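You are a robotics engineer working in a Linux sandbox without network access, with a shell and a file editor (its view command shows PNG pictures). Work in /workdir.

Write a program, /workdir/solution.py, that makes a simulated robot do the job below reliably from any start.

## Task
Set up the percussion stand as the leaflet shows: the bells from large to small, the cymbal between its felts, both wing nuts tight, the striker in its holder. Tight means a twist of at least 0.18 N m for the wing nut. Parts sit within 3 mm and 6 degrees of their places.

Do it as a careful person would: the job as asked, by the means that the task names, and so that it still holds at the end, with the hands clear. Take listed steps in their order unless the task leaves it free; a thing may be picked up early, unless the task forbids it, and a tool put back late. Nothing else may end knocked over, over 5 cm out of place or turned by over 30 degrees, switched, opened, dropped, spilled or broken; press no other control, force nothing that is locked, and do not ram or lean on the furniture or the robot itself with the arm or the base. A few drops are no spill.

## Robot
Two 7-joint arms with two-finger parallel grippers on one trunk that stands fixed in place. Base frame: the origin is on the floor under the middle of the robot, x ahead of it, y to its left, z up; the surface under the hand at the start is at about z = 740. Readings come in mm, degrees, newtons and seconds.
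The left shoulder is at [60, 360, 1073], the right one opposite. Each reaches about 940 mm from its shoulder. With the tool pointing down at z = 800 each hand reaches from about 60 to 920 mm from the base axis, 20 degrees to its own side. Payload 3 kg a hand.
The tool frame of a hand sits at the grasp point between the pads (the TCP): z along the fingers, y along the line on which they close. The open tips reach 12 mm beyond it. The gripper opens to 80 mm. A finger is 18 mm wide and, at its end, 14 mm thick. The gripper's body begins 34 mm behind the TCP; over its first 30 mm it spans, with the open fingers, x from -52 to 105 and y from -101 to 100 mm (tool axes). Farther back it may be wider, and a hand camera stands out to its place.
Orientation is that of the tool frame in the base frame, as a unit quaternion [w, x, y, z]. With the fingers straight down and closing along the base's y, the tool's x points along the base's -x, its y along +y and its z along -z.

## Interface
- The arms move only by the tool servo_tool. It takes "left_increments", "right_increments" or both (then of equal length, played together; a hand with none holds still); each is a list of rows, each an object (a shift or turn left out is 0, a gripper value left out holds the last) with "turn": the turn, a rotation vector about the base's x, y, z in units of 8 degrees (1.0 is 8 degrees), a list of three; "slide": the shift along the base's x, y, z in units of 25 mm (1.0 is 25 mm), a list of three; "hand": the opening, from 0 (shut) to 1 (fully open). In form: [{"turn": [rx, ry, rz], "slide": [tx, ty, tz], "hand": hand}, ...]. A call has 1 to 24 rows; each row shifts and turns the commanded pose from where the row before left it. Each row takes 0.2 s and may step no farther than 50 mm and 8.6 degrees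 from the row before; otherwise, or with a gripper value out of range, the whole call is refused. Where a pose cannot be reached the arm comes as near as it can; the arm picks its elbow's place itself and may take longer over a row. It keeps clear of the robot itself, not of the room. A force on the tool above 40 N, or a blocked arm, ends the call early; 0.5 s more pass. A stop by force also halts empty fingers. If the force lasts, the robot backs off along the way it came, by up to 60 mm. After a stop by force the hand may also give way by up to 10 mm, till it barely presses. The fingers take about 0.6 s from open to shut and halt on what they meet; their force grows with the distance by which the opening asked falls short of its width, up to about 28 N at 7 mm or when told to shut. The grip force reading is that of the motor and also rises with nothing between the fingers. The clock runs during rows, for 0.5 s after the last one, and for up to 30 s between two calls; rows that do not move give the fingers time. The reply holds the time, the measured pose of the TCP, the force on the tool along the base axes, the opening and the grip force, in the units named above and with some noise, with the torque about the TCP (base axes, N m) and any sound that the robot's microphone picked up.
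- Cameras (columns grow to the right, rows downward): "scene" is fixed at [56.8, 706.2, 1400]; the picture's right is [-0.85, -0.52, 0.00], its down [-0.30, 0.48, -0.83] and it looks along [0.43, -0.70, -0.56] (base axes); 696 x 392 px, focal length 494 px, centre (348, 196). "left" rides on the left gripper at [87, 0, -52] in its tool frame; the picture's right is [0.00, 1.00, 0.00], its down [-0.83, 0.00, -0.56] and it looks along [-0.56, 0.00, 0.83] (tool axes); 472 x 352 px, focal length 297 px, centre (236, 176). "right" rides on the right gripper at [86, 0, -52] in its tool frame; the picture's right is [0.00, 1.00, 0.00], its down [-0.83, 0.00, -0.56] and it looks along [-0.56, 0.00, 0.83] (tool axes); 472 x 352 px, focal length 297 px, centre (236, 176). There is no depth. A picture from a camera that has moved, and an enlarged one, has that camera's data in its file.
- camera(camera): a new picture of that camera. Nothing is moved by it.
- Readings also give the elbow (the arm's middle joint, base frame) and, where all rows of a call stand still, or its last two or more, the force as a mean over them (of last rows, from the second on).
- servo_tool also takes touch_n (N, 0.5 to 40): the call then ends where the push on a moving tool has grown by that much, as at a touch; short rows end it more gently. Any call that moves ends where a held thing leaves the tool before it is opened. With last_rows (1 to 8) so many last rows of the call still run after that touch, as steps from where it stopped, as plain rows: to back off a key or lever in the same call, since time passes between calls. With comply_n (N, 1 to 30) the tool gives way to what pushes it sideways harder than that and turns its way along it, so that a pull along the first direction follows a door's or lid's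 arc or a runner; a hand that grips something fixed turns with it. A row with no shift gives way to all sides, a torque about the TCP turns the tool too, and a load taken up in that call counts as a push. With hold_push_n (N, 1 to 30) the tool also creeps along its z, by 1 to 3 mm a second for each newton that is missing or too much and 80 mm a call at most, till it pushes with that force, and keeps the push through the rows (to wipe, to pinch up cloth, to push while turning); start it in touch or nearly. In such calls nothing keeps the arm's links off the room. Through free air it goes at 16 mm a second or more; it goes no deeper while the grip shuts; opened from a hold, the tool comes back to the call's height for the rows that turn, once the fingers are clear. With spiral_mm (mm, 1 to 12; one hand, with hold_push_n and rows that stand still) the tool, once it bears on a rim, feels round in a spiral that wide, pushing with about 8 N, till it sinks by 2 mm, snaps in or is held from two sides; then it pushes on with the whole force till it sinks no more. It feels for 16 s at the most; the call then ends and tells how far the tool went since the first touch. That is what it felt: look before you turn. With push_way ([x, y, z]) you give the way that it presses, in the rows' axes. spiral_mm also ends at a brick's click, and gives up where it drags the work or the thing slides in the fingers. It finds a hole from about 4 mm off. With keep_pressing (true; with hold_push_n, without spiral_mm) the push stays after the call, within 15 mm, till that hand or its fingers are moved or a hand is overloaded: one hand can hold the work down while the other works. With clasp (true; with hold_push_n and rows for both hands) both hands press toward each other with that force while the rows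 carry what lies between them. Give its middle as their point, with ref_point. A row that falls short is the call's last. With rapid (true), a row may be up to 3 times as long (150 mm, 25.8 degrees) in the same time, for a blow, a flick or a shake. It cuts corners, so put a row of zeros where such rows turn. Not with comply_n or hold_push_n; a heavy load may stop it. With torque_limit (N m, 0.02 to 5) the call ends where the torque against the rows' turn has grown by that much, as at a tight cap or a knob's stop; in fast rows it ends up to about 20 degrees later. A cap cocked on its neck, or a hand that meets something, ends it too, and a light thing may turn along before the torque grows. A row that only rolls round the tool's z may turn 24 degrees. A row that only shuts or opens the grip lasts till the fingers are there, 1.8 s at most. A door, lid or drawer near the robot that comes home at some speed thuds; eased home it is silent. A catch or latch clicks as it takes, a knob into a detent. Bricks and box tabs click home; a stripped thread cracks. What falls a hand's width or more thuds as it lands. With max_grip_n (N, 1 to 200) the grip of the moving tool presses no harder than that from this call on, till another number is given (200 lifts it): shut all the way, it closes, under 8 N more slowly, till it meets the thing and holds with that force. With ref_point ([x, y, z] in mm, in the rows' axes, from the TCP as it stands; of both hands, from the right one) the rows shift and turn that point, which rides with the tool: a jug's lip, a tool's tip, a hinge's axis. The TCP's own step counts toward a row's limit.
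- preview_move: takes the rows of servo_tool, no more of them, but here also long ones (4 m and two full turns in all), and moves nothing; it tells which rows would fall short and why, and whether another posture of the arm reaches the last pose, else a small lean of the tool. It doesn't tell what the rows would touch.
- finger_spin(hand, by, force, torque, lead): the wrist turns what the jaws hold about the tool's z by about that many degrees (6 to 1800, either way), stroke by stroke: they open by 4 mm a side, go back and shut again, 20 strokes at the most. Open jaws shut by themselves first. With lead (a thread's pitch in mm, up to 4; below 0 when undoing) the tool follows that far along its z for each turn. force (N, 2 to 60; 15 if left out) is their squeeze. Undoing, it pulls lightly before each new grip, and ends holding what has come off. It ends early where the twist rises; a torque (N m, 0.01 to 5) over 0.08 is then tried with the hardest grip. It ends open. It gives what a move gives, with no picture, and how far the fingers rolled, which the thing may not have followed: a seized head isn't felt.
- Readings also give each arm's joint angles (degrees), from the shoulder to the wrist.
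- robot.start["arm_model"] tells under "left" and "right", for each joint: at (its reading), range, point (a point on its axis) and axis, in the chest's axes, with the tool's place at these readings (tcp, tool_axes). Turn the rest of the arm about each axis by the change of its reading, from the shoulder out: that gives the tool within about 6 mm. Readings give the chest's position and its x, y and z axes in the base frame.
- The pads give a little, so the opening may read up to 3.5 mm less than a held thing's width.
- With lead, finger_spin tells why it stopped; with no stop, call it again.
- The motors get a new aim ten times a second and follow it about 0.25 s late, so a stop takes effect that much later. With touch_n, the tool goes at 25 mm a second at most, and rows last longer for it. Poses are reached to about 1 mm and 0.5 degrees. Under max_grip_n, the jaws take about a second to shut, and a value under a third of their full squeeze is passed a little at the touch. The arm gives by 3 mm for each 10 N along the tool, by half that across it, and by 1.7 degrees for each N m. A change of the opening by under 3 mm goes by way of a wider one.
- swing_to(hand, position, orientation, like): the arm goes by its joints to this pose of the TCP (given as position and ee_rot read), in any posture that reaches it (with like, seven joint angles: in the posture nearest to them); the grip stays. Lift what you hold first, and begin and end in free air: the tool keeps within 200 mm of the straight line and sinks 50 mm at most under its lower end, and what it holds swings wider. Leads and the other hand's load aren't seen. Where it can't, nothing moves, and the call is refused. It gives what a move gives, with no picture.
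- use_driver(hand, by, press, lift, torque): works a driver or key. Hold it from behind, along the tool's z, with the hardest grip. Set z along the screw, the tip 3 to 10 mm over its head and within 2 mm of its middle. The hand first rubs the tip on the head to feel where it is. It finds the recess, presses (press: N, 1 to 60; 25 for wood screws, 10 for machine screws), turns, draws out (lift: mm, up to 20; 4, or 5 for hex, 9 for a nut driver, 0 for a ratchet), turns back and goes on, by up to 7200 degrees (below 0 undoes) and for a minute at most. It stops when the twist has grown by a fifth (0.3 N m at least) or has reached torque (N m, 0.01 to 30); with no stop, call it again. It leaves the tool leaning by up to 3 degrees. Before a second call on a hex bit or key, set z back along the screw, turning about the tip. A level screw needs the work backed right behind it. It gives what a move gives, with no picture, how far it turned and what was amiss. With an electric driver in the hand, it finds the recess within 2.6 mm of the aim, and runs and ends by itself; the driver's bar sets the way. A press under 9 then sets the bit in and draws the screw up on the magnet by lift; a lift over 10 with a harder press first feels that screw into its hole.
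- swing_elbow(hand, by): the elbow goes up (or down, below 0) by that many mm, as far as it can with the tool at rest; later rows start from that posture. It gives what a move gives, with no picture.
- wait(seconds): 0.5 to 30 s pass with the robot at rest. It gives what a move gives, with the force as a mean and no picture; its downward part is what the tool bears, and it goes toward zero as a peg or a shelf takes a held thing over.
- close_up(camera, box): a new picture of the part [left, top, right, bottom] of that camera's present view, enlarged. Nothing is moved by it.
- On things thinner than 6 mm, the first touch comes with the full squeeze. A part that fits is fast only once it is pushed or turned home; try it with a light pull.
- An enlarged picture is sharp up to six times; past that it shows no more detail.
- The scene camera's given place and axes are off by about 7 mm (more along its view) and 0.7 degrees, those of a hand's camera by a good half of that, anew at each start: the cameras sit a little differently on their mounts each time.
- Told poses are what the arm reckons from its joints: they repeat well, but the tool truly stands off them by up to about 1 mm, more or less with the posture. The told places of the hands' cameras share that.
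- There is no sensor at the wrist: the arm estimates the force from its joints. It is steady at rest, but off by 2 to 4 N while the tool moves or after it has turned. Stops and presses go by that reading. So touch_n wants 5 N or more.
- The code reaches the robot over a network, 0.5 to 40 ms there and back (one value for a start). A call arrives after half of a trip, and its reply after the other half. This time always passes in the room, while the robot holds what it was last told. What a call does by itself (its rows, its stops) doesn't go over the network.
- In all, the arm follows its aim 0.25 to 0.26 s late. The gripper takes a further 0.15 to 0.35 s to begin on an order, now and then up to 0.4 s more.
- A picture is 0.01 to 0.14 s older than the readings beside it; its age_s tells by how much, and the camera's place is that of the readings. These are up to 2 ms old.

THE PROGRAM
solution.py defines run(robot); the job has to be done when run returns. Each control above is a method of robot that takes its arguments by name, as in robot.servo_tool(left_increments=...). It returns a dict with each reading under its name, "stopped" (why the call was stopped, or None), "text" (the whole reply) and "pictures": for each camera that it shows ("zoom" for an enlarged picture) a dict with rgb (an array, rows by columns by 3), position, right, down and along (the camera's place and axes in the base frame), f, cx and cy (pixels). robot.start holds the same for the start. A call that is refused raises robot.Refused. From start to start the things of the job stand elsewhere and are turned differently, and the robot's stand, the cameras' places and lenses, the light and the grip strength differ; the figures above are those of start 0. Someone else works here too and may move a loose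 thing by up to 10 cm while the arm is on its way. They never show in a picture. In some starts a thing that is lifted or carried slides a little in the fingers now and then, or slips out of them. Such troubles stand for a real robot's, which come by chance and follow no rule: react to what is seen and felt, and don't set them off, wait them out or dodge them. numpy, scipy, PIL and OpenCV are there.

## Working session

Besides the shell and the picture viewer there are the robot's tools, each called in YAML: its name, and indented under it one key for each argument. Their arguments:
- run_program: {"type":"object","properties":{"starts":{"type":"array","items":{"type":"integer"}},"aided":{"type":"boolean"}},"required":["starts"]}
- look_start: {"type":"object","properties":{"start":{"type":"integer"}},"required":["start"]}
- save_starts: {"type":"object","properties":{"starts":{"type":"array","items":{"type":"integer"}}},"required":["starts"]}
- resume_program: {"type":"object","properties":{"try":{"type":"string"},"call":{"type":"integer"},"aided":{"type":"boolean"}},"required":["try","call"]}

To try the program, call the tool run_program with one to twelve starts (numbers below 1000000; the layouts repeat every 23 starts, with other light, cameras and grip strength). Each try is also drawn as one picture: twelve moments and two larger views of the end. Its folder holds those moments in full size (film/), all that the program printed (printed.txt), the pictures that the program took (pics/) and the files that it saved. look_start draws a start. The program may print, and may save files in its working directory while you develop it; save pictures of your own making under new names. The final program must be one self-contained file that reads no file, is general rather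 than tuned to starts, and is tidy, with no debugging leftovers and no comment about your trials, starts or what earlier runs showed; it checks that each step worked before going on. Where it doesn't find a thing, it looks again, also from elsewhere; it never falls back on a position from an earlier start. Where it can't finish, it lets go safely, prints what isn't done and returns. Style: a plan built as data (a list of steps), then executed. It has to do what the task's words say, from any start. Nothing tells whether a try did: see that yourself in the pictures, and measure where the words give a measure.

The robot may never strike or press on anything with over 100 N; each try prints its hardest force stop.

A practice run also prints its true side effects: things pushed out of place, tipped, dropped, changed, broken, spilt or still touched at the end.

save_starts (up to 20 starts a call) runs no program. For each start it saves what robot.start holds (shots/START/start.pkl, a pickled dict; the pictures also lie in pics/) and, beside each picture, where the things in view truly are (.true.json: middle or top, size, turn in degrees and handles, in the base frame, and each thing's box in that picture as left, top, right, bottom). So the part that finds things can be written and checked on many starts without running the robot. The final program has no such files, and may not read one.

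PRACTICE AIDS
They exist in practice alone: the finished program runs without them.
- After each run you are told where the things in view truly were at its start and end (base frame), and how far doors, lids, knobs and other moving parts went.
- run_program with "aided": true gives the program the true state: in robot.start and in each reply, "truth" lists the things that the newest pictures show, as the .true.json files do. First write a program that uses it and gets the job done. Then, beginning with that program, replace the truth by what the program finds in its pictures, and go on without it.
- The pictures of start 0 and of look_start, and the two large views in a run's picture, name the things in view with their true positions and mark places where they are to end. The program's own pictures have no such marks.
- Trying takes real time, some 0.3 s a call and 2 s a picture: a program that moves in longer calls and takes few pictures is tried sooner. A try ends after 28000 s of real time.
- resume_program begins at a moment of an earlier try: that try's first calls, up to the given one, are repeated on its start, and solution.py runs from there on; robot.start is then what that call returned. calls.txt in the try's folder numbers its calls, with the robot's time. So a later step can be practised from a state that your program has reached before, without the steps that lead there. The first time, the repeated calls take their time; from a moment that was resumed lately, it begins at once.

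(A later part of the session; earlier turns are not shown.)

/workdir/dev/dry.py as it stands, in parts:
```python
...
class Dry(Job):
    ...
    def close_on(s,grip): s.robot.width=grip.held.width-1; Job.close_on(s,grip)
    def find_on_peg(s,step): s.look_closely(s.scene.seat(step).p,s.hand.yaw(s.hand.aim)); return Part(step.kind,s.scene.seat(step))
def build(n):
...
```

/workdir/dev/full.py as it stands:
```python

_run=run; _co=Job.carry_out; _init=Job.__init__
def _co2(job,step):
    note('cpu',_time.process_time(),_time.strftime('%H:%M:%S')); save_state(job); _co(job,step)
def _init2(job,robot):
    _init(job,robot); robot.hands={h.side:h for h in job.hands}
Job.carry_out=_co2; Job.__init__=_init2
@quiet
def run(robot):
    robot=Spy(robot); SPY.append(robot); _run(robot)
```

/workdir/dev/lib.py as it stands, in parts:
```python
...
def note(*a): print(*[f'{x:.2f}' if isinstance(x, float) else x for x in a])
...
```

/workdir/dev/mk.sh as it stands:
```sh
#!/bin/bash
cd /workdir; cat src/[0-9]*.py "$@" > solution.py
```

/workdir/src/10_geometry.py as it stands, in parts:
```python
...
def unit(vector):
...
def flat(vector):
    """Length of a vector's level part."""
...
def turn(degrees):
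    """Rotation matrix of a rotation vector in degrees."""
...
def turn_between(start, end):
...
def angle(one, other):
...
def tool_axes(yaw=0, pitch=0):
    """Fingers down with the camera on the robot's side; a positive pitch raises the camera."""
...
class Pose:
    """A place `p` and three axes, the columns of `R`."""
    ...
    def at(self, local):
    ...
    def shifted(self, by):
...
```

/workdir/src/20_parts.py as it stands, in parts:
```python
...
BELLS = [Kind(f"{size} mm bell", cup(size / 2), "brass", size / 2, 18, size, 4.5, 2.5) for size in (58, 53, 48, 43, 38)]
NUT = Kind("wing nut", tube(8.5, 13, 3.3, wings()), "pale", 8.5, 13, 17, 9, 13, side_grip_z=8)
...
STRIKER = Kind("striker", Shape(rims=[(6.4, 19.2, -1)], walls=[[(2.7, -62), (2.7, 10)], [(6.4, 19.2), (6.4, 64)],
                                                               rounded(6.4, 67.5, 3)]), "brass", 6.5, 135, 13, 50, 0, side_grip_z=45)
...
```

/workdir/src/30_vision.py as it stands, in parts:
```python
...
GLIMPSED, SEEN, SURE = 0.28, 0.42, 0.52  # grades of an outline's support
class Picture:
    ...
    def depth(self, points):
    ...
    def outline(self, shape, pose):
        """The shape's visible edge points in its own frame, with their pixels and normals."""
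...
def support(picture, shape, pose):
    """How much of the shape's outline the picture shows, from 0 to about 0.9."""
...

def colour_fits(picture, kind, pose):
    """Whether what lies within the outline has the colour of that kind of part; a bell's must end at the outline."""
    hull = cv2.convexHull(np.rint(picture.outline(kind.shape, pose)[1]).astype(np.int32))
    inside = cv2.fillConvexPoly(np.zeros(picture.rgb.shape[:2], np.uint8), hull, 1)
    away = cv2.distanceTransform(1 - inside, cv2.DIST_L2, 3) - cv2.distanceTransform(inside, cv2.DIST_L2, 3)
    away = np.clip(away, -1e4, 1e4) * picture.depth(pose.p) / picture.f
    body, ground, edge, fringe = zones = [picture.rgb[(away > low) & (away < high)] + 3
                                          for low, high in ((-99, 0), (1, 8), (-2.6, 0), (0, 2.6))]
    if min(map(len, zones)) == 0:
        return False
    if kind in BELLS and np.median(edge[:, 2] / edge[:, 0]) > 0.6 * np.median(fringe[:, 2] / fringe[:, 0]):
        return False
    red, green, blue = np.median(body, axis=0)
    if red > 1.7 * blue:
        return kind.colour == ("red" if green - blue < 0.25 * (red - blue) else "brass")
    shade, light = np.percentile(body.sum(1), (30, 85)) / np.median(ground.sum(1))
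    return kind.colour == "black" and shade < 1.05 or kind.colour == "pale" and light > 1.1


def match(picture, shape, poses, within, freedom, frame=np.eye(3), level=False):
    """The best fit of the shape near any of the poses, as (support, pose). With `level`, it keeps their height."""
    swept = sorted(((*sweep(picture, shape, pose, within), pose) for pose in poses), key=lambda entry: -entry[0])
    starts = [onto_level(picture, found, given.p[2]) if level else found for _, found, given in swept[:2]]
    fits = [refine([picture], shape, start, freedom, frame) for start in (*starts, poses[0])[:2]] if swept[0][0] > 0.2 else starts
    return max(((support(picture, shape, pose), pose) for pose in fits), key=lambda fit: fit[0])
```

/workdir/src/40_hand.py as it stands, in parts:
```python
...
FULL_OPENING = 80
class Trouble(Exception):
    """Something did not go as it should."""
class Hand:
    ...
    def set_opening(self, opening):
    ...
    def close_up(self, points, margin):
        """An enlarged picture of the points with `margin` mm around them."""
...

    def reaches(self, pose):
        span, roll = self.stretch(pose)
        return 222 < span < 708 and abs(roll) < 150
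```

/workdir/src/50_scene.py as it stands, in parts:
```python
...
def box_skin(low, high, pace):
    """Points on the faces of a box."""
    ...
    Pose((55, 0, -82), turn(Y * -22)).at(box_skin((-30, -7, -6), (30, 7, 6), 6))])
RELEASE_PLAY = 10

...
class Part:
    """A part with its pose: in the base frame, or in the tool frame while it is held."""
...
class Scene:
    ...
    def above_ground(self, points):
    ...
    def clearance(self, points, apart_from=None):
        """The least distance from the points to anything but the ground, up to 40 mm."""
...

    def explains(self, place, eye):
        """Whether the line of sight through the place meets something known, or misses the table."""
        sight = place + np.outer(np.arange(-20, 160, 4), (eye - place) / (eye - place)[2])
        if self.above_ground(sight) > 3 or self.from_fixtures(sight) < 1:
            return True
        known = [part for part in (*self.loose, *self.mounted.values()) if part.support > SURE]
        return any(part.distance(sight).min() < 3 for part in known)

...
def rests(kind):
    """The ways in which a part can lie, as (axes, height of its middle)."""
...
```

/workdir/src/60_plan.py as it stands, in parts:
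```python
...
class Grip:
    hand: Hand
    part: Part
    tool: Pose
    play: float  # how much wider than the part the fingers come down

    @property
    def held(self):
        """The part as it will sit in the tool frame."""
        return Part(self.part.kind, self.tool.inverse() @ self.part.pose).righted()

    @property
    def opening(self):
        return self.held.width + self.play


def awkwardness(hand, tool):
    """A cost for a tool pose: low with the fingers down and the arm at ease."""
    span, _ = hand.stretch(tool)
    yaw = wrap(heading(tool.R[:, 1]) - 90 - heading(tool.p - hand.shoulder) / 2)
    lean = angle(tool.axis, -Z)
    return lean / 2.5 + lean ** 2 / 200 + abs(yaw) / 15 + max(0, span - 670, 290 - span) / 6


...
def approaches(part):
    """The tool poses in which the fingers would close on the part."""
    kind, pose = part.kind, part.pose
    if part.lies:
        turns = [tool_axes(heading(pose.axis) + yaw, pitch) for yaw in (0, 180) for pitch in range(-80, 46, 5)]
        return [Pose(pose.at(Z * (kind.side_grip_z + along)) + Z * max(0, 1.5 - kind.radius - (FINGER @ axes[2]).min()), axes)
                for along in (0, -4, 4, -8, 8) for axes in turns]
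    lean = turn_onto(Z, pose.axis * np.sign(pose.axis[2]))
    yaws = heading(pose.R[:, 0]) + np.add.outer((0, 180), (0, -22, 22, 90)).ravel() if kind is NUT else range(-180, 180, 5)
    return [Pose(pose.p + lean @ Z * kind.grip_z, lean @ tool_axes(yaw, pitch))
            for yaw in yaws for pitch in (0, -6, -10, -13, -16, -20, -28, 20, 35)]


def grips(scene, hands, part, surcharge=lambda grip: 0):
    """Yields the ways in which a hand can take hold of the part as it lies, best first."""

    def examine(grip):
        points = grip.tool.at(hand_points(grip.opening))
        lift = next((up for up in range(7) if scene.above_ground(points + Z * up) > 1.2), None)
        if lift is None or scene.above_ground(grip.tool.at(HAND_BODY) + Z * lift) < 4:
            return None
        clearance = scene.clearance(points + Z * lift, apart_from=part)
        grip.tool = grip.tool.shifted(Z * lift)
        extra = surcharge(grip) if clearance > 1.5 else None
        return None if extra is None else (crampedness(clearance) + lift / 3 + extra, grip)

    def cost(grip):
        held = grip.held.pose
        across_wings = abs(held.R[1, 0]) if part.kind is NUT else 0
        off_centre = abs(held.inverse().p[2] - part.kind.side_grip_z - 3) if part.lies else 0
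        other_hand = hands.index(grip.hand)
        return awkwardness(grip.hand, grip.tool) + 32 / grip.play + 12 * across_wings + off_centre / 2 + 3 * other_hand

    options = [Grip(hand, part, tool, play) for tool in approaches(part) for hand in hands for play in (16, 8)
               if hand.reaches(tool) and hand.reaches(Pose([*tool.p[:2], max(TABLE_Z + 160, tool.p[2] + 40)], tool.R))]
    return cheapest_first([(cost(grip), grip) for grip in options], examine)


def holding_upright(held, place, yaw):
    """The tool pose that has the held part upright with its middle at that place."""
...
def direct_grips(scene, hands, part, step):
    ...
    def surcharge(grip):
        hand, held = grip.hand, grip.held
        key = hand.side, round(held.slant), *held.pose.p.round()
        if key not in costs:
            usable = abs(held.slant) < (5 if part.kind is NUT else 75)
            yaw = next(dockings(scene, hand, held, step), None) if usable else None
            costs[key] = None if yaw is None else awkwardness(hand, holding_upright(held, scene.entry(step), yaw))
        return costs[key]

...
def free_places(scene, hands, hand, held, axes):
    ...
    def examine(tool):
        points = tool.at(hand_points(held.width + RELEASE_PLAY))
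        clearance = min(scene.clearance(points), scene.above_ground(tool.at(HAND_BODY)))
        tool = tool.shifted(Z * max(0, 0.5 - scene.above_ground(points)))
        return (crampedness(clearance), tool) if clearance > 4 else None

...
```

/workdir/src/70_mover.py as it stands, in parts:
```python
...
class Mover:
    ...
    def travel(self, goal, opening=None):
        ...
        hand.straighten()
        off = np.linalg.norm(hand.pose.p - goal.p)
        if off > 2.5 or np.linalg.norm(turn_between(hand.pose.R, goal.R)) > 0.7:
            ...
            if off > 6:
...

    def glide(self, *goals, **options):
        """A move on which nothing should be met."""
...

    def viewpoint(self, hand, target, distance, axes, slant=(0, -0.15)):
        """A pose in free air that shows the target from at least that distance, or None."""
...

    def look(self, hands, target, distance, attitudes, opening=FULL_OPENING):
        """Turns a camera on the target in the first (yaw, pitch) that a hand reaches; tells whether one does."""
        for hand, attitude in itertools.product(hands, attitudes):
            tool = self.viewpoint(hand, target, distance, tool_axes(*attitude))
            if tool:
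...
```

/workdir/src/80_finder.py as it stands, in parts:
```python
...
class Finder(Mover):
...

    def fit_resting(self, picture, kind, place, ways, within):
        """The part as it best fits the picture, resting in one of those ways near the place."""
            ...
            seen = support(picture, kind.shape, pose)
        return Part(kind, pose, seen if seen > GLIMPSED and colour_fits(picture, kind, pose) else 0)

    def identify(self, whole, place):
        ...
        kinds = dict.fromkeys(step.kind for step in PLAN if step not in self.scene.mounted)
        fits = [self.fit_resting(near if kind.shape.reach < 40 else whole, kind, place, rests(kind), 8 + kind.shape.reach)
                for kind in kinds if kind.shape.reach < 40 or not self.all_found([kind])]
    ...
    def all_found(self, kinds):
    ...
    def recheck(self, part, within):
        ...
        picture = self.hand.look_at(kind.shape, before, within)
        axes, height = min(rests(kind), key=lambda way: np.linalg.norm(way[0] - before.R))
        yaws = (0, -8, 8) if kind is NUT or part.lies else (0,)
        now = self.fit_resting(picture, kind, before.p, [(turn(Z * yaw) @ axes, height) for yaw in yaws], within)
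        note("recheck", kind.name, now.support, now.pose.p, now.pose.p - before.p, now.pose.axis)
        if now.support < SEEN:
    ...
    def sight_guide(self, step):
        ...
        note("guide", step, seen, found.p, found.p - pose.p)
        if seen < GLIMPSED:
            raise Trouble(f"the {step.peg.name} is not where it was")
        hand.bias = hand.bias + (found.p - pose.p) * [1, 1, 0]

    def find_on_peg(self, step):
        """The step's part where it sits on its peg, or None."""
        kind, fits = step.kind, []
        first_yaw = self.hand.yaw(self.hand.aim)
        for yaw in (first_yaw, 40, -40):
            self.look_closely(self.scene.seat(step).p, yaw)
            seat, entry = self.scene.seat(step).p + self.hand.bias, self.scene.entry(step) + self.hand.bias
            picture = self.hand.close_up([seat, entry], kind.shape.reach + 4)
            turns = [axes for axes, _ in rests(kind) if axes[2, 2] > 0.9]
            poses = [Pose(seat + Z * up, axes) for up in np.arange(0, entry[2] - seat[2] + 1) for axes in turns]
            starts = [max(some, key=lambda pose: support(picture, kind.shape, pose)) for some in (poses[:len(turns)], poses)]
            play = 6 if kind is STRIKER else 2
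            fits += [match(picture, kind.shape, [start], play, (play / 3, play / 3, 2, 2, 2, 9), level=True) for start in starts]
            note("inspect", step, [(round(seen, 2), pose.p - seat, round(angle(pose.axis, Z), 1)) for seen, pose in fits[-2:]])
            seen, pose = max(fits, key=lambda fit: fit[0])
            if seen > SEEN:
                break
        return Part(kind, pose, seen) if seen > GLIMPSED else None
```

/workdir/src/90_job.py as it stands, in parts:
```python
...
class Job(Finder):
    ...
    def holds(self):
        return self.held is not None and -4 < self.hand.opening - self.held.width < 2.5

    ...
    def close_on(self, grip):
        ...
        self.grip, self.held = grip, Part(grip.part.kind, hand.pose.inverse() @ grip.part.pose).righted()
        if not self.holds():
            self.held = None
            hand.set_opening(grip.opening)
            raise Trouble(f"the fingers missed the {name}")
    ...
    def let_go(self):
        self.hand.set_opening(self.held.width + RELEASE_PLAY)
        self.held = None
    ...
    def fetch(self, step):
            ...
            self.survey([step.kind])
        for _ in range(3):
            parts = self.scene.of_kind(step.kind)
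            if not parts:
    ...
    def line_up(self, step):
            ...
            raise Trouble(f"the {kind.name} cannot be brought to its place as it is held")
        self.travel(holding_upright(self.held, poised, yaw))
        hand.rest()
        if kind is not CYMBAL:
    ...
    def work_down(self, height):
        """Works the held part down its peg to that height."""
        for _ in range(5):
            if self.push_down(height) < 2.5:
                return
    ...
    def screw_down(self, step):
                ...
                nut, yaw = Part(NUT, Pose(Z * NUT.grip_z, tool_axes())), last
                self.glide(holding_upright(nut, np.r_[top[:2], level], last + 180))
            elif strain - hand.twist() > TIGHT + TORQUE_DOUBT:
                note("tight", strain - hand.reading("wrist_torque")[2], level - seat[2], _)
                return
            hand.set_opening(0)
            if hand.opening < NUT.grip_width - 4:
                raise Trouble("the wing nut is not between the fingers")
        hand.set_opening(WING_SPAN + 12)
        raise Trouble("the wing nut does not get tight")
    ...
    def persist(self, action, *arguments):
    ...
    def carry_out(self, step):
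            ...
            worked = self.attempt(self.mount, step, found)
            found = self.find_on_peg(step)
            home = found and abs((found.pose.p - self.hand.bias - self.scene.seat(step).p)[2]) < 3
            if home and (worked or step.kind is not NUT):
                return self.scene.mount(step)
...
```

```bash
cd /workdir; cat > dev/ed.py <<'E'
def ed(f,*pairs):
    import glob
    f=glob.glob(f'/workdir/src/{f}*')[0]; s=open(f).read()
    for old,new in zip(pairs[::2],pairs[1::2]):
        if isinstance(old,tuple):
            a=s.index(old[0]); b=len(s) if old[1] is None else s.index(old[1],a); s=s[:a]+new+s[b:]
        else:
            assert s.count(old)==1,(s.count(old),old); s=s.replace(old,new)
    open(f,'w').write(s)
E
cd dev; python - <<'E'
from ed import ed
ed('30',("def colour_fits","def match"),'''def colour_fits(picture, kind, pose, strictly=False):
    """Whether what lies within the outline has the hue of that kind of part; strictly, it also stands out from the ground."""
    points, pixels, _ = picture.outline(kind.shape, pose)
    hull = cv2.convexHull(np.rint(pixels[flat(points) < kind.radius + 1]).astype(np.int32))
    inside = cv2.fillConvexPoly(np.zeros(picture.rgb.shape[:2], np.uint8), hull, 1)
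    away = cv2.distanceTransform(1 - inside, cv2.DIST_L2, 3) - cv2.distanceTransform(inside, cv2.DIST_L2, 3)
    away = np.clip(away, -1e4, 1e4) * picture.depth(pose.p) / picture.f
    body, ground, edge, fringe = zones = [picture.rgb[(away > low) & (away < high)] + 3
                                          for low, high in ((-99, 0), (1, 8), (-2.6, 0), (0, 2.6))]
    if min(map(len, zones)) == 0:
        return False
    red, green, blue = np.median(body, axis=0)
    if red > 1.7 * blue:
        spills = kind in BELLS and np.median(edge[:, 2] / edge[:, 0]) > 0.6 * np.median(fringe[:, 2] / fringe[:, 0])
        return kind.colour == ("red" if green - blue < 0.25 * (red - blue) else "brass") and not (strictly and spills)
    shade, light = np.percentile(body.sum(1), (30, 85)) / np.median(ground.sum(1)) if strictly else (0, np.inf)
    return kind.colour == "black" and shade < 1.05 or kind.colour == "pale" and light > 1.1


''')
ed('40','''    def reaches(self, pose):''','''    def wrist(self, pose):
        """Points round the wrist's housings, behind the gripper."""
        across = unit(np.cross(pose.axis, (self.shoulder - pose.p) * [1, 1, 0]))
        return Pose(pose.p, np.c_[np.cross(across, pose.axis), across, pose.axis]).at(WRIST)

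    def reaches(self, pose):''')
ed('50','''RELEASE_PLAY = 10''','''WRIST = np.vstack([box_skin((-45, -50, -260), (35, 50, -155), 14), box_skin((35, -125, -260), (140, 125, -155), 14)])
RELEASE_PLAY = 10''',
'''    def explains(self''','''    def spares_wrist(self, hand, tool):
        """Whether the wrist of a hand that leans far over keeps clear of everything."""
        points = hand.wrist(tool)
        return angle(tool.axis, -Z) < 18 or min(self.clearance(points), self.above_ground(points)) > 7

    def explains(self''')
ed('60','''def awkwardness(hand, tool):''','''def lean_cost(degrees):
    return abs(degrees) / 2.5 + degrees ** 2 / 200


def awkwardness(hand, tool):''',
'''    lean = angle(tool.axis, -Z)
    return lean / 2.5 + lean ** 2 / 200 + abs''','''    return lean_cost(angle(tool.axis, -Z)) + abs''',
"surcharge=lambda grip: 0","surcharge=lambda grip: lean_cost(grip.held.slant)",
"if clearance > 1.5 else None","if clearance > 1.5 and scene.spares_wrist(grip.hand, grip.tool) else None",
"usable = abs(held.slant) < (5 if part.kind is NUT else 75)","usable = abs(held.slant) < {NUT: 5, STRIKER: 75}.get(part.kind, 22)",
"if clearance > 4 else None","if clearance > 4 and scene.spares_wrist(hand, tool) else None")
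ed('70',("        off = np.linalg.norm(hand.pose.p - goal.p)","    def glide"),'''        self.arrive(goal, 2.5)

    def arrive(self, goal, within):
        """Makes up for what the hand is off the goal after a move through free air."""
        hand = self.hand
        off = np.linalg.norm(hand.pose.p - goal.p)
        if off > within or np.linalg.norm(turn_between(hand.pose.R, goal.R)) > 0.9:
            note("resync", hand.pose.p - goal.p, turn_between(hand.pose.R, goal.R))
            hand.aim = hand.pose
            if off > 7:
                raise Trouble("the arm fell short")
            self.glide(goal)

''',
"def look(self, hands, target, distance, attitudes, opening=FULL_OPENING):","def look(self, hands, target, distance, attitudes, opening=FULL_OPENING, slant=(0, -0.15)):",
"distance, tool_axes(*attitude))","distance, tool_axes(*attitude), slant)",
"axes, slant=(0, -0.15)):","axes, slant):")
ed('80','''def fit_resting(self, picture, kind, place, ways, within):''','''def fit_resting(self, picture, kind, place, ways, within, strictly):''',
"colour_fits(picture, kind, pose) else 0","colour_fits(picture, kind, pose, strictly) else 0",
"8 + kind.shape.reach)","8 + kind.shape.reach, True)",
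("        axes, height = min(rests(kind)","        note(\"recheck\""),'''        ways = sorted(rests(kind), key=lambda way: kind.unlikeness(way[0], before.R))[:5 if kind is NUT or part.lies else 1]
        now = self.fit_resting(picture, kind, before.p, ways, within, False)
''',
'''        if seen < GLIMPSED:
            raise Trouble(f"the {step.peg''','''        if seen < (SEEN if flat(found.p - pose.p) > 2.5 else GLIMPSED):
            raise Trouble(f"the {step.peg''',
("    def find_on_peg",None),'''    def find_on_peg(self, step):
        """The step's part where it sits on its peg, or None. Low views from the front tell its height."""
        kind, best = step.kind, None
        turns = [axes for axes, _ in rests(kind) if axes[2, 2] > 0.9]
        play = 6 if kind is STRIKER else 2
        for yaw in (0, 40, -40):
            seat = self.scene.seat(step).p
            if not self.look(self.hands, seat, 170, [(yaw, -14), (yaw, -7), (yaw, 0)], slant=(0, 0.1)):
                continue
            seat, entry = seat + self.hand.bias, self.scene.entry(step) + self.hand.bias
            picture = self.hand.close_up([seat, entry], kind.shape.reach + 4)
            poses = [Pose(seat + Z * up, axes) for up in (0, *np.arange(-6, entry[2] - seat[2] + 1)) for axes in turns]
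            for some in (poses[:len(turns)], poses):
                start = max(some, key=lambda pose: support(picture, kind.shape, pose))
                seen, pose = match(picture, kind.shape, [start], play, (play / 3, play / 3, 2, 2, 2, 9))
                sight = (pose.p - picture.eye) / flat(pose.p - picture.eye)
                note("inspect", step, seen, pose.p - seat, pose.p[2] - seat[2] - sight[2] * (sight[:2] @ (pose.p - seat)[:2]), angle(pose.axis, Z), colour_fits(picture, kind, pose))
                if seen > (best.support if best else GLIMPSED) and colour_fits(picture, kind, pose):
                    best = Part(kind, pose.shifted(sight * (sight[:2] @ (seat - pose.at(Z * kind.mouth))[:2])), seen)
            if best and best.support > SEEN:
                break
        return best
''')
ed('20','''    @property
    def mouth(self):''','''    def unlikeness(self, axes, others):
        """How different such a part looks in two attitudes."""
        along, across = axes[:, 2] @ others[:, 2], axes[:, 0] @ others[:, 0]
        return 1 - (abs(along) if self.reversible else along) + (1 - abs(across) if self.shape.creases else 0)

    @property
    def mouth(self):''')
ed('90',"return self.held is not None and -4 < self.hand.opening - self.held.width < 2.5",
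'''return self.held is not None and self.hand.opening > 7

    def holds_squarely(self):
        return -4 < self.hand.opening - self.held.width < 2.5''',
'''        if not self.holds():
            self.held = None
            hand.set_opening(grip.opening)''','''        if not self.holds_squarely():
            self.held = None
            hand.set_opening(grip.opening)''',
'''        if seen < GLIMPSED:
            raise Trouble(f"the {kind.name} sits askew''','''        if seen < GLIMPSED or not self.holds_squarely():
            raise Trouble(f"the {kind.name} sits askew''',
"self.hand.set_opening(self.held.width + RELEASE_PLAY)","self.hand.set_opening(max(self.held.width, self.hand.opening) + RELEASE_PLAY)",
"        for _ in range(3):\n            parts","        for _ in range(5):\n            parts",
'''        self.travel(holding_upright(self.held, poised, yaw))
''','''        out_of_sight_line = turn(Z * yaw) @ X * 0.55 * max(self.held.slant - 10, 0)
        self.travel(holding_upright(self.held, poised + out_of_sight_line, yaw))
''',
'''                self.glide(holding_upright(nut, np.r_[top[:2], level], last + 180))
''','''                self.glide(holding_upright(nut, np.r_[top[:2], level], last + 180))
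                self.arrive(hand.aim, 1.2)
''',
'''            if hand.opening < NUT.grip_width - 4:
                raise Trouble("the wing nut is not between the fingers")
''','''            if hand.opening < NUT.grip_width - 4:
                break
''',
'''            found = self.find_on_peg(step)
            home = found and abs((found.pose.p - self.hand.bias - self.scene.seat(step).p)[2]) < 3
''','''            if not worked:
                self.persist(self.survey, [step.kind])
            found = None if self.all_found([step.kind]) else self.find_on_peg(step)
            home = found and abs((found.pose.p - self.hand.bias - self.scene.seat(step).p)[2]) < 3
''')
E
(timeout 560 python dry.py "[2,7,8,10]" > /tmp/a.txt &  timeout 560 python dry.py "[19,17,11,21]" >/tmp/b.txt; wait); cat /tmp/a.txt /tmp/b.txt | grep -v ^Setb
```

```text
2 18 50s 573 find1 cal10 sv1111111 | L L20 L L45 set down spacer p45 z1.0 L R L
7 18 31s 581 find1 cal13 sv1111111 | R L L50 set down spacer p40 z1.0 L R L
8 18 30s 555 find1 cal10 sv1111111 | L13 L R6 L R Rt L
10 18 50s 588 find1 cal10 cal11 sv1111111 | R L R6 L R70 L R R13 set down wing nut p13 z1.0 R L
19 18 60s 634 find1 cal14 cal10 sv1111111 R set down wing nut p0 z1.0 | L L40 set down spacer p50 z1.0 L L10 set down spacer p10 z0.0 L40 set down spacer p50 z1.0 L R L
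17 18 57s 593 find1 cal11 cal9 sv1111111 Lt set down wing nut p0 z1.0 | L L6 L L45 set down spacer p45 z1.0 L L10 L R L
11 18 54s 571 find1 cal13 cal11 sv1111111 | L R35 set down spacer p55 z1.0 R R6 R L
21 18 37s 558 find1 cal11 cal8 sv1111111 | L6 L L6 L R6 L R6 L
```

```bash
cd /workdir; sed -i 's/range(-80, 46, 5)/range(-55, 46, 5)/' src/60_plan.py; dev/mk.sh dev/dbg.py dev/quick.py dev/full.py; python -m pyflakes solution.py 2>&1 | head
```

```text
python3.13: No module named pyflakes
```

run_program:
  starts: [48,30,33,34,39,40,42,44]

```text
start 48: the program ran to its end; ended at 1690 s after 1443 calls; force stops 0; side effects: none; picture: runs/021_start48/film.png
truly, at the start (base frame, mm): bell spacer middle [834.0, 210.0, 758.0], turned -32.0 degrees; cup bell middle [665.0, 235.0, 757.0], turned 90.0 degrees; bell spacer middle [502.0, 187.0, 747.0], turned 80.0 degrees; cup bell middle [570.0, 145.0, 757.0], turned 90.0 degrees; bell spacer middle [525.0, 244.0, 758.0], turned -81.0 degrees; cup bell middle [760.0, 235.0, 757.0], turned 90.0 degrees; bell spacer middle [523.0, -109.0, 758.0], turned 54.0 degrees; cup bell middle [584.0, 232.0, 757.0], turned -143.0 degrees; bell spacer middle [666.0, 109.0, 758.0], turned 173.0 degrees; cup bell middle [660.0, 155.0, 757.0], turned 90.0 degrees; seat washer middle [640.0, -220.0, 754.0], turned 90.0 degrees; cymbal sleeve middle [655.0, -178.0, 760.0], turned -74.0 degrees; cymbal felt middle [565.0, -225.0, 754.0], turned 90.0 degrees; china cymbal middle [760.0, -252.0, 760.0], turned 90.0 degrees; cymbal felt middle [565.0, -290.0, 754.0], turned 90.0 degrees; bell striker middle [814.0, 167.0, 820.0], turned 90.0 degrees
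truly, at the end (base frame, mm): bell spacer middle [740.0, 45.0, 795.0], turned -65.0 degrees; cup bell middle [740.0, 44.0, 776.0], turned 10.0 degrees; bell spacer middle [502.0, 187.0, 747.0], turned 80.0 degrees; cup bell middle [570.0, 145.0, 757.0], turned 90.0 degrees; bell spacer middle [525.0, 244.0, 758.0], turned -81.0 degrees; cup bell middle [760.0, 235.0, 757.0], turned 90.0 degrees; bell spacer middle [523.0, -109.0, 758.0], turned 54.0 degrees; cup bell middle [584.0, 232.0, 757.0], turned -143.0 degrees; cup bell middle [660.0, 155.0, 757.0], turned 90.0 degrees; seat washer middle [640.0, -220.0, 754.0], turned 90.0 degrees; cymbal sleeve middle [655.0, -178.0, 760.0], turned -74.0 degrees; cymbal felt middle [565.0, -225.0, 754.0], turned 90.0 degrees; china cymbal middle [760.0, -252.0, 760.0], turned 90.0 degrees; cymbal felt middle [565.0, -290.0, 754.0], turned 90.0 degrees; bell striker middle [814.0, 167.0, 820.0], turned 90.0 degrees; wing nut middle [635.0, 30.0, 759.0], turned 110.0 degrees
Setback: the spacer is no longer where it was.
Setback: the spacer is no longer where it was.
Setback: the spacer is no longer where it was.
Setback: the spacer is no longer where it was.
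Setback: the spacer is no longer where it was.
Setback: the spacer is no longer where it was.
Stopped: it failed again and again.
Not done: spacer on the bell rod; 53 mm bell on the bell rod; spacer on the bell rod; 48 mm bell on the bell rod; spacer on the bell rod; 43 mm bell on the bell rod; spacer on the bell rod; 38 mm bell on the bell rod; wing nut on the bell rod; seat washer on the cymbal rod; sleeve on the cymbal rod; felt on the cymbal rod; cymbal on the cymbal rod; felt on the cymbal rod; wing nut on the cymbal rod; striker on the holder

start 30: the program ran to its end; ended at 722 s after 568 calls; force stops 0; side effects: none; picture: runs/021_start30/film.png
truly, at the start (base frame, mm): bell spacer middle [327.0, 67.0, 758.0], turned 158.0 degrees; cup bell middle [465.0, 285.0, 757.0], turned 90.0 degrees; bell spacer middle [303.0, -216.0, 747.0], turned 77.0 degrees; cup bell middle [370.0, 195.0, 757.0], turned 90.0 degrees; bell spacer middle [396.0, -303.0, 750.0], turned -129.0 degrees; cup bell middle [560.0, 285.0, 757.0], turned 90.0 degrees; bell spacer middle [352.0, 134.0, 758.0], turned -109.0 degrees; cup bell middle [370.0, 285.0, 757.0], turned 90.0 degrees; bell spacer middle [399.0, -62.0, 758.0], turned -97.0 degrees; cup bell middle [460.0, 205.0, 757.0], turned 90.0 degrees; seat washer middle [440.0, -170.0, 754.0], turned 90.0 degrees; cymbal sleeve middle [432.0, -246.0, 760.0], turned 156.0 degrees; cymbal felt middle [374.0, -163.0, 754.0], turned -14.0 degrees; china cymbal middle [560.0, -202.0, 760.0], turned 90.0 degrees; cymbal felt middle [365.0, -240.0, 754.0], turned 90.0 degrees; bell striker middle [614.0, 217.0, 820.0], turned 90.0 degrees
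truly, at the end (base frame, mm): bell spacer middle [540.0, 95.0, 818.0], turned 141.0 degrees; cup bell middle [540.0, 95.0, 776.0], turned 35.0 degrees; cup bell middle [540.0, 95.0, 799.0], turned 75.0 degrees; bell spacer middle [396.0, -303.0, 750.0], turned -129.0 degrees; cup bell middle [540.0, 95.0, 821.0], turned 0.0 degrees; bell spacer middle [540.0, 95.0, 773.0], turned -140.0 degrees; cup bell middle [540.0, 96.0, 844.0], turned 51.0 degrees; bell spacer middle [540.0, 96.0, 795.0], turned -99.0 degrees; cup bell middle [460.0, 205.0, 757.0], turned 90.0 degrees; seat washer middle [440.0, -170.0, 754.0], turned 90.0 degrees; cymbal sleeve middle [432.0, -246.0, 760.0], turned 156.0 degrees; cymbal felt middle [374.0, -163.0, 754.0], turned -14.0 degrees; china cymbal middle [560.0, -202.0, 760.0], turned 90.0 degrees; cymbal felt middle [365.0, -240.0, 754.0], turned 90.0 degrees; bell striker middle [614.0, 217.0, 820.0], turned 90.0 degrees; wing nut middle [446.0, 105.0, 759.0], turned 18.0 degrees
Setback: the spacer is no longer where it was.
Setback: the spacer is no longer where it was.
Setback: the spacer is no longer where it was.
Setback: the spacer is no longer where it was.
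Setback: the spacer is no longer where it was.
Setback: the spacer is no longer where it was.
Setback: the spacer is no longer where it was.
Setback: the spacer is no longer where it was.
Setback: the spacer is no longer where it was.
Setback: the spacer is no longer where it was.
Stopped: it failed again and again.
Not done: spacer on the bell rod; 38 mm bell on the bell rod; wing nut on the bell rod; seat washer on the cymbal rod; sleeve on the cymbal rod; felt on the cymbal rod; cymbal on the cymbal rod; felt on the cymbal rod; wing nut on the cymbal rod; striker on the holder

start 33: the program ran to its end; ended at 1577 s after 1414 calls; force stops 0; side effects: none; picture: runs/021_start33/film.png
truly, at the start (base frame, mm): bell spacer middle [573.0, 26.0, 758.0], turned -176.0 degrees; cup bell middle [615.0, 285.0, 757.0], turned 90.0 degrees; bell spacer middle [452.0, 333.0, 750.0], turned 7.0 degrees; cup bell middle [520.0, 195.0, 757.0], turned 90.0 degrees; bell spacer middle [769.0, -59.0, 758.0], turned -20.0 degrees; cup bell middle [710.0, 285.0, 757.0], turned 90.0 degrees; bell spacer middle [612.0, 14.0, 758.0], turned 155.0 degrees; cup bell middle [520.0, 285.0, 757.0], turned 90.0 degrees; bell spacer middle [453.0, 249.0, 747.0], turned -82.0 degrees; cup bell middle [610.0, 205.0, 757.0], turned 90.0 degrees; seat washer middle [590.0, -170.0, 754.0], turned 90.0 degrees; cymbal sleeve middle [481.0, -63.0, 760.0], turned -152.0 degrees; cymbal felt middle [515.0, -175.0, 754.0], turned 90.0 degrees; china cymbal middle [710.0, -202.0, 760.0], turned 90.0 degrees; cymbal felt middle [515.0, -240.0, 754.0], turned 90.0 degrees; bell striker middle [764.0, 217.0, 820.0], turned 90.0 degrees
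truly, at the end (base frame, mm): cup bell middle [690.0, 95.0, 776.0], turned 8.0 degrees; bell spacer middle [452.0, 333.0, 750.0], turned 7.0 degrees; cup bell middle [690.0, 96.0, 799.0], turned 105.0 degrees; bell spacer middle [690.0, 96.0, 818.0], turned -7.0 degrees; cup bell middle [710.0, 285.0, 757.0], turned 90.0 degrees; cup bell middle [520.0, 285.0, 757.0], turned 90.0 degrees; bell spacer middle [453.0, 249.0, 747.0], turned -82.0 degrees; cup bell middle [610.0, 205.0, 757.0], turned 90.0 degrees; seat washer middle [590.0, -170.0, 754.0], turned 90.0 degrees; cymbal sleeve middle [481.0, -63.0, 760.0], turned -152.0 degrees; cymbal felt middle [515.0, -175.0, 754.0], turned 90.0 degrees; china cymbal middle [710.0, -202.0, 760.0], turned 90.0 degrees; cymbal felt middle [515.0, -240.0, 754.0], turned 90.0 degrees; bell striker middle [764.0, 217.0, 820.0], turned 90.0 degrees; wing nut middle [479.0, 12.0, 759.0], turned 150.0 degrees; wing nut middle [596.0, -82.0, 759.0], turned -5.0 degrees
Setback: the spacer is no longer where it was.
Setback: the spacer is no longer where it was.
Setback: the arm fell short.
Setback: the arm fell short.
Setback: the arm fell short.
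Setback: the arm fell short.
Stopped: it failed again and again.
Not done: spacer on the bell rod; 48 mm bell on the bell rod; spacer on the bell rod; 43 mm bell on the bell rod; spacer on the bell rod; 38 mm bell on the bell rod; wing nut on the bell rod; seat washer on the cymbal rod; sleeve on the cymbal rod; felt on the cymbal rod; cymbal on the cymbal rod; felt on the cymbal rod; wing nut on the cymbal rod; striker on the holder

start 34: the program ran to its end; ended at 1741 s after 1617 calls; force stops 0; side effects: none; picture: runs/021_start34/film.png
truly, at the start (base frame, mm): bell spacer middle [472.0, 54.0, 758.0], turned 57.0 degrees; cup bell middle [565.0, 285.0, 757.0], turned 90.0 degrees; bell spacer middle [403.0, -37.0, 750.0], turned -2.0 degrees; cup bell middle [470.0, 195.0, 757.0], turned 90.0 degrees; bell spacer middle [419.0, 60.0, 758.0], turned 24.0 degrees; cup bell middle [660.0, 285.0, 757.0], turned 90.0 degrees; bell spacer middle [403.0, -96.0, 747.0], turned -67.0 degrees; cup bell middle [460.0, 293.0, 757.0], turned 28.0 degrees; bell spacer middle [631.0, 191.0, 758.0], turned 174.0 degrees; cup bell middle [560.0, 205.0, 757.0], turned 90.0 degrees; seat washer middle [540.0, -170.0, 754.0], turned 90.0 degrees; cymbal sleeve middle [572.0, 55.0, 760.0], turned 161.0 degrees; cymbal felt middle [465.0, -175.0, 754.0], turned 90.0 degrees; china cymbal middle [660.0, -202.0, 760.0], turned 90.0 degrees; cymbal felt middle [449.0, -240.0, 754.0], turned 32.0 degrees; bell striker middle [714.0, 217.0, 820.0], turned 90.0 degrees
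truly, at the end (base frame, mm): cup bell middle [640.0, 95.0, 776.0], turned 5.0 degrees; bell spacer middle [640.0, 96.0, 840.0], turned -7.0 degrees; cup bell middle [639.0, 95.0, 799.0], turned 62.0 degrees; cup bell middle [641.0, 95.0, 821.0], turned -8.0 degrees; bell spacer middle [403.0, -96.0, 747.0], turned -67.0 degrees; cup bell middle [460.0, 293.0, 757.0], turned 28.0 degrees; cup bell middle [560.0, 205.0, 757.0], turned 90.0 degrees; seat washer middle [540.0, -170.0, 754.0], turned 90.0 degrees; cymbal sleeve middle [572.0, 55.0, 760.0], turned 161.0 degrees; cymbal felt middle [465.0, -175.0, 754.0], turned 90.0 degrees; china cymbal middle [660.0, -202.0, 760.0], turned 90.0 degrees; bell striker middle [714.0, 217.0, 820.0], turned 90.0 degrees; band t-shirt middle [546.0, 470.0, 771.0], its own corners (two of the hem, then the upper outer ends) [[646.0, 416.0, 746.0], [545.0, 526.0, 745.0], [547.0, 515.0, 762.0], [581.0, 388.0, 745.0]], the middle of its top edge [476.0, 495.0, 751.0], 21% lying open; shirt basket middle [550.0, 480.0, 770.0], turned -90.0 degrees
Setback: the spacer has left the fingers.
Setback: a move ended early (stopped in row 1 (left hand): the held thing left the tool; the commanded pose is now the measured one).
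Setback: a move ended early (stopped in row 5 (left hand): the held thing left the tool; the commanded pose is now the measured one).
Setback: the spacer is no longer where it was.
Setback: the spacer is no longer where it was.
Setback: the spacer is no longer where it was.
Setback: the spacer is no longer where it was.
Setback: the spacer is no longer where it was.
Setback: no hand gets at the spacer.
Setback: no hand gets at the spacer.
Stopped: it failed again and again.
Not done: spacer on the bell rod; 43 mm bell on the bell rod; spacer on the bell rod; 38 mm bell on the bell rod; wing nut on the bell rod; seat washer on the cymbal rod; sleeve on the cymbal rod; felt on the cymbal rod; cymbal on the cymbal rod; felt on the cymbal rod; wing nut on the cymbal rod; striker on the holder

start 39: the program ran to its end; ended at 1050 s after 832 calls; force stops 0; side effects: none; picture: runs/021_start39/film.png
truly, at the start (base frame, mm): bell spacer middle [663.0, 225.0, 758.0], turned -98.0 degrees; cup bell middle [665.0, 385.0, 757.0], turned 90.0 degrees; bell spacer middle [501.0, 20.0, 750.0], turned 100.0 degrees; cup bell middle [559.0, 310.0, 757.0], turned -79.0 degrees; bell spacer middle [607.0, -23.0, 758.0], turned 148.0 degrees; cup bell middle [760.0, 385.0, 757.0], turned 90.0 degrees; bell spacer middle [659.0, -167.0, 758.0], turned -34.0 degrees; cup bell middle [570.0, 385.0, 757.0], turned 90.0 degrees; bell spacer middle [655.0, 20.0, 758.0], turned -45.0 degrees; cup bell middle [660.0, 305.0, 757.0], turned 90.0 degrees; seat washer middle [640.0, -70.0, 754.0], turned 90.0 degrees; cymbal sleeve middle [816.0, 57.0, 760.0], turned 22.0 degrees; cymbal felt middle [565.0, -75.0, 754.0], turned 90.0 degrees; china cymbal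 middle [760.0, -102.0, 760.0], turned 90.0 degrees; cymbal felt middle [565.0, -140.0, 754.0], turned 90.0 degrees; bell striker middle [814.0, 317.0, 820.0], turned 90.0 degrees
truly, at the end (base frame, mm): cup bell middle [740.0, 195.0, 776.0], turned 21.0 degrees; bell spacer middle [501.0, 20.0, 750.0], turned 100.0 degrees; cup bell middle [559.0, 310.0, 757.0], turned -79.0 degrees; bell spacer middle [530.0, 93.0, 758.0], turned 77.0 degrees; cup bell middle [760.0, 385.0, 757.0], turned 90.0 degrees; bell spacer middle [659.0, -167.0, 758.0], turned -34.0 degrees; cup bell middle [570.0, 385.0, 757.0], turned 90.0 degrees; bell spacer middle [740.0, 195.0, 795.0], turned -23.0 degrees; cup bell middle [660.0, 305.0, 757.0], turned 90.0 degrees; seat washer middle [640.0, -70.0, 754.0], turned 90.0 degrees; cymbal sleeve middle [816.0, 57.0, 760.0], turned 22.0 degrees; cymbal felt middle [565.0, -75.0, 754.0], turned 90.0 degrees; china cymbal middle [760.0, -102.0, 760.0], turned 90.0 degrees; cymbal felt middle [565.0, -140.0, 754.0], turned 90.0 degrees; bell striker middle [814.0, 317.0, 820.0], turned 90.0 degrees; wing nut middle [635.0, 180.0, 759.0], turned 110.0 degrees
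Setback: the spacer does not go on.
Setback: no hand gets at the spacer.
Setback: no hand gets at the spacer.
Setback: no hand gets at the spacer.
Setback: no hand gets at the spacer.
Setback: no hand gets at the spacer.
Setback: no hand gets at the spacer.
Stopped: it failed again and again.
Not done: spacer on the bell rod; 53 mm bell on the bell rod; spacer on the bell rod; 48 mm bell on the bell rod; spacer on the bell rod; 43 mm bell on the bell rod; spacer on the bell rod; 38 mm bell on the bell rod; wing nut on the bell rod; seat washer on the cymbal rod; sleeve on the cymbal rod; felt on the cymbal rod; cymbal on the cymbal rod; felt on the cymbal rod; wing nut on the cymbal rod; striker on the holder

start 40: the program ran to its end; ended at 1229 s after 1009 calls; force stops 0; side effects: none; picture: runs/021_start40/film.png
truly, at the start (base frame, mm): bell spacer middle [818.0, 319.0, 758.0], turned -161.0 degrees; cup bell middle [665.0, 335.0, 757.0], turned 90.0 degrees; bell spacer middle [528.0, -119.0, 758.0], turned -179.0 degrees; cup bell middle [583.0, 235.0, 757.0], turned 141.0 degrees; bell spacer middle [531.0, 128.0, 758.0], turned -66.0 degrees; cup bell middle [760.0, 335.0, 757.0], turned 90.0 degrees; bell spacer middle [501.0, 10.0, 747.0], turned -90.0 degrees; cup bell middle [589.0, 320.0, 757.0], turned -63.0 degrees; bell spacer middle [611.0, 81.0, 758.0], turned -47.0 degrees; cup bell middle [660.0, 255.0, 757.0], turned 90.0 degrees; seat washer middle [640.0, -120.0, 754.0], turned 90.0 degrees; cymbal sleeve middle [824.0, 87.0, 760.0], turned -137.0 degrees; cymbal felt middle [565.0, -125.0, 754.0], turned 90.0 degrees; china cymbal middle [760.0, -152.0, 760.0], turned 90.0 degrees; cymbal felt middle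 [565.0, -190.0, 754.0], turned 90.0 degrees; bell striker middle [814.0, 267.0, 820.0], turned 90.0 degrees
truly, at the end (base frame, mm): cup bell middle [740.0, 145.0, 776.0], turned 9.0 degrees; bell spacer middle [740.0, 145.0, 862.0], turned -138.0 degrees; cup bell middle [740.0, 145.0, 798.0], turned 162.0 degrees; cup bell middle [740.0, 145.0, 821.0], turned -9.0 degrees; bell spacer middle [741.0, 145.0, 840.0], turned 129.0 degrees; cup bell middle [741.0, 145.0, 866.0], turned 75.0 degrees; seat washer middle [540.0, 0.0, 750.0], turned 98.0 degrees; cymbal sleeve middle [824.0, 87.0, 760.0], turned -137.0 degrees; cymbal felt middle [565.0, -125.0, 754.0], turned 90.0 degrees; china cymbal middle [760.0, -152.0, 760.0], turned 90.0 degrees; cymbal felt middle [565.0, -190.0, 754.0], turned 90.0 degrees; bell striker middle [814.0, 267.0, 819.0], turned 90.0 degrees; wing nut middle [654.0, 120.0, 759.0], turned 122.0 degrees; wing nut middle [740.0, 145.0, 886.0], turned 148.0 degrees; band t-shirt middle [646.0, 520.0, 771.0], its own corners (two of the hem, then the upper outer ends) [[746.0, 466.0, 746.0], [645.0, 576.0, 745.0], [647.0, 565.0, 762.0], [681.0, 438.0, 745.0]], the middle of its top edge [576.0, 545.0, 751.0], 21% lying open; shirt basket middle [650.0, 530.0, 770.0], turned -90.0 degrees
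Setback: the spacer is no longer where it was.
Setback: the seat washer is no longer where it was.
Setback: the seat washer is no longer where it was.
Setback: the seat washer is no longer where it was.
Setback: the seat washer is no longer where it was.
Setback: the seat washer is no longer where it was.
Setback: the seat washer is no longer where it was.
Stopped: it failed again and again.
Not done: seat washer on the cymbal rod; sleeve on the cymbal rod; felt on the cymbal rod; cymbal on the cymbal rod; felt on the cymbal rod; wing nut on the cymbal rod; striker on the holder

start 42: the program ran to its end; ended at 1654 s after 1482 calls; force stops 0; side effects: none; picture: runs/021_start42/film.png
truly, at the start (base frame, mm): bell spacer middle [349.0, 441.0, 747.0], turned -88.0 degrees; cup bell middle [530.0, 445.0, 757.0], turned 59.0 degrees; bell spacer middle [352.0, 103.0, 747.0], turned -73.0 degrees; cup bell middle [420.0, 345.0, 757.0], turned 90.0 degrees; bell spacer middle [385.0, 61.0, 758.0], turned 150.0 degrees; cup bell middle [610.0, 435.0, 757.0], turned 90.0 degrees; bell spacer middle [476.0, 304.0, 758.0], turned 63.0 degrees; cup bell middle [420.0, 435.0, 757.0], turned 90.0 degrees; bell spacer middle [354.0, -20.0, 750.0], turned 98.0 degrees; cup bell middle [510.0, 355.0, 757.0], turned 90.0 degrees; seat washer middle [490.0, -20.0, 754.0], turned 90.0 degrees; cymbal sleeve middle [395.0, -129.0, 760.0], turned 112.0 degrees; cymbal felt middle [415.0, -25.0, 754.0], turned 90.0 degrees; china cymbal middle [610.0, -52.0, 760.0], turned 90.0 degrees; cymbal felt middle [415.0, -90.0, 754.0], turned 90.0 degrees; bell striker middle [664.0, 367.0, 820.0], turned 90.0 degrees
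truly, at the end (base frame, mm): cup bell middle [590.0, 246.0, 776.0], turned -53.0 degrees; cup bell middle [590.0, 246.0, 798.0], turned 117.0 degrees; cup bell middle [590.0, 246.0, 821.0], turned 11.0 degrees; cup bell middle [590.0, 246.0, 843.0], turned 26.0 degrees; cup bell middle [590.0, 246.0, 866.0], turned 85.0 degrees; seat washer middle [590.0, 121.0, 810.0], turned 99.0 degrees; cymbal sleeve middle [358.0, 46.0, 751.0], turned 100.0 degrees; cymbal felt middle [415.0, -25.0, 754.0], turned 90.0 degrees; china cymbal middle [610.0, -52.0, 760.0], turned 90.0 degrees; cymbal felt middle [415.0, -90.0, 754.0], turned 90.0 degrees; bell striker middle [664.0, 367.0, 819.0], turned 90.0 degrees; wing nut middle [485.0, 230.0, 759.0], turned 110.0 degrees; wing nut middle [590.0, 246.0, 886.0], turned -12.0 degrees; band t-shirt middle [496.0, 619.0, 771.0], its own corners (two of the hem, then the upper outer ends) [[596.0, 565.0, 746.0], [495.0, 676.0, 745.0], [497.0, 665.0, 762.0], [532.0, 538.0, 745.0]], the middle of its top edge [426.0, 645.0, 751.0], 21% lying open; shirt basket middle [500.0, 630.0, 770.0], turned -90.0 degrees; white fader cap middle [640.0, -502.0, 747.0], turned -115.0 degrees
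Setback: the seat washer is no longer where it was.
Setback: the sleeve cannot be brought to its place as it is held.
Setback: the sleeve is no longer where it was.
Setback: the sleeve is no longer where it was.
Setback: the sleeve is no longer where it was.
Setback: the sleeve is no longer where it was.
Setback: the arm fell short.
Setback: the arm fell short.
Stopped: it failed again and again.
Not done: sleeve on the cymbal rod; felt on the cymbal rod; cymbal on the cymbal rod; felt on the cymbal rod; wing nut on the cymbal rod; striker on the holder

start 44: the program ran to its end; ended at 1663 s after 1464 calls; force stops 0; side effects: none; picture: runs/021_start44/film.png
truly, at the start (base frame, mm): bell spacer middle [606.0, 4.0, 758.0], turned -73.0 degrees; cup bell middle [665.0, 385.0, 757.0], turned 90.0 degrees; bell spacer middle [809.0, 90.0, 758.0], turned 108.0 degrees; cup bell middle [570.0, 295.0, 757.0], turned 90.0 degrees; bell spacer middle [634.0, 261.0, 758.0], turned 65.0 degrees; cup bell middle [760.0, 385.0, 757.0], turned 90.0 degrees; bell spacer middle [521.0, 93.0, 758.0], turned -143.0 degrees; cup bell middle [570.0, 385.0, 757.0], turned 90.0 degrees; bell spacer middle [818.0, 158.0, 758.0], turned 133.0 degrees; cup bell middle [660.0, 305.0, 757.0], turned 90.0 degrees; seat washer middle [640.0, -70.0, 754.0], turned 90.0 degrees; cymbal sleeve middle [665.0, -187.0, 760.0], turned -60.0 degrees; cymbal felt middle [565.0, -75.0, 754.0], turned 90.0 degrees; china cymbal middle [760.0, -102.0, 760.0], turned 90.0 degrees; cymbal felt middle [572.0, -128.0, 754.0], turned 120.0 degrees; bell striker middle [814.0, 317.0, 820.0], turned 90.0 degrees
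truly, at the end (base frame, mm): bell spacer middle [606.0, 4.0, 758.0], turned -73.0 degrees; cup bell middle [740.0, 195.0, 776.0], turned 27.0 degrees; bell spacer middle [740.0, 195.0, 815.0], turned 111.0 degrees; cup bell middle [570.0, 295.0, 757.0], turned 90.0 degrees; bell spacer middle [740.0, 195.0, 795.0], turned 37.0 degrees; cup bell middle [760.0, 385.0, 757.0], turned 90.0 degrees; bell spacer middle [521.0, 93.0, 758.0], turned -143.0 degrees; cup bell middle [570.0, 385.0, 757.0], turned 90.0 degrees; cup bell middle [660.0, 305.0, 757.0], turned 90.0 degrees; seat washer middle [640.0, -70.0, 754.0], turned 90.0 degrees; cymbal sleeve middle [665.0, -187.0, 760.0], turned -60.0 degrees; cymbal felt middle [565.0, -75.0, 754.0], turned 90.0 degrees; china cymbal middle [760.0, -102.0, 760.0], turned 90.0 degrees; cymbal felt middle [572.0, -128.0, 754.0], turned 120.0 degrees; bell striker middle [814.0, 317.0, 820.0], turned 90.0 degrees; wing nut middle [619.0, 178.0, 759.0], turned 156.0 degrees
Setback: a move ended early (stopped in row 8 (left hand): the held thing left the tool; the commanded pose is now the measured one).
Setback: no hand gets at the spacer.
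Setback: no hand gets at the spacer.
Setback: no hand gets at the spacer.
Setback: no hand gets at the spacer.
Stopped: the spacer does not come to its place.
Not done: spacer on the bell rod; 53 mm bell on the bell rod; spacer on the bell rod; 48 mm bell on the bell rod; spacer on the bell rod; 43 mm bell on the bell rod; spacer on the bell rod; 38 mm bell on the bell rod; wing nut on the bell rod; seat washer on the cymbal rod; sleeve on the cymbal rod; felt on the cymbal rod; cymbal on the cymbal rod; felt on the cymbal rod; wing nut on the cymbal rod; striker on the holder
```

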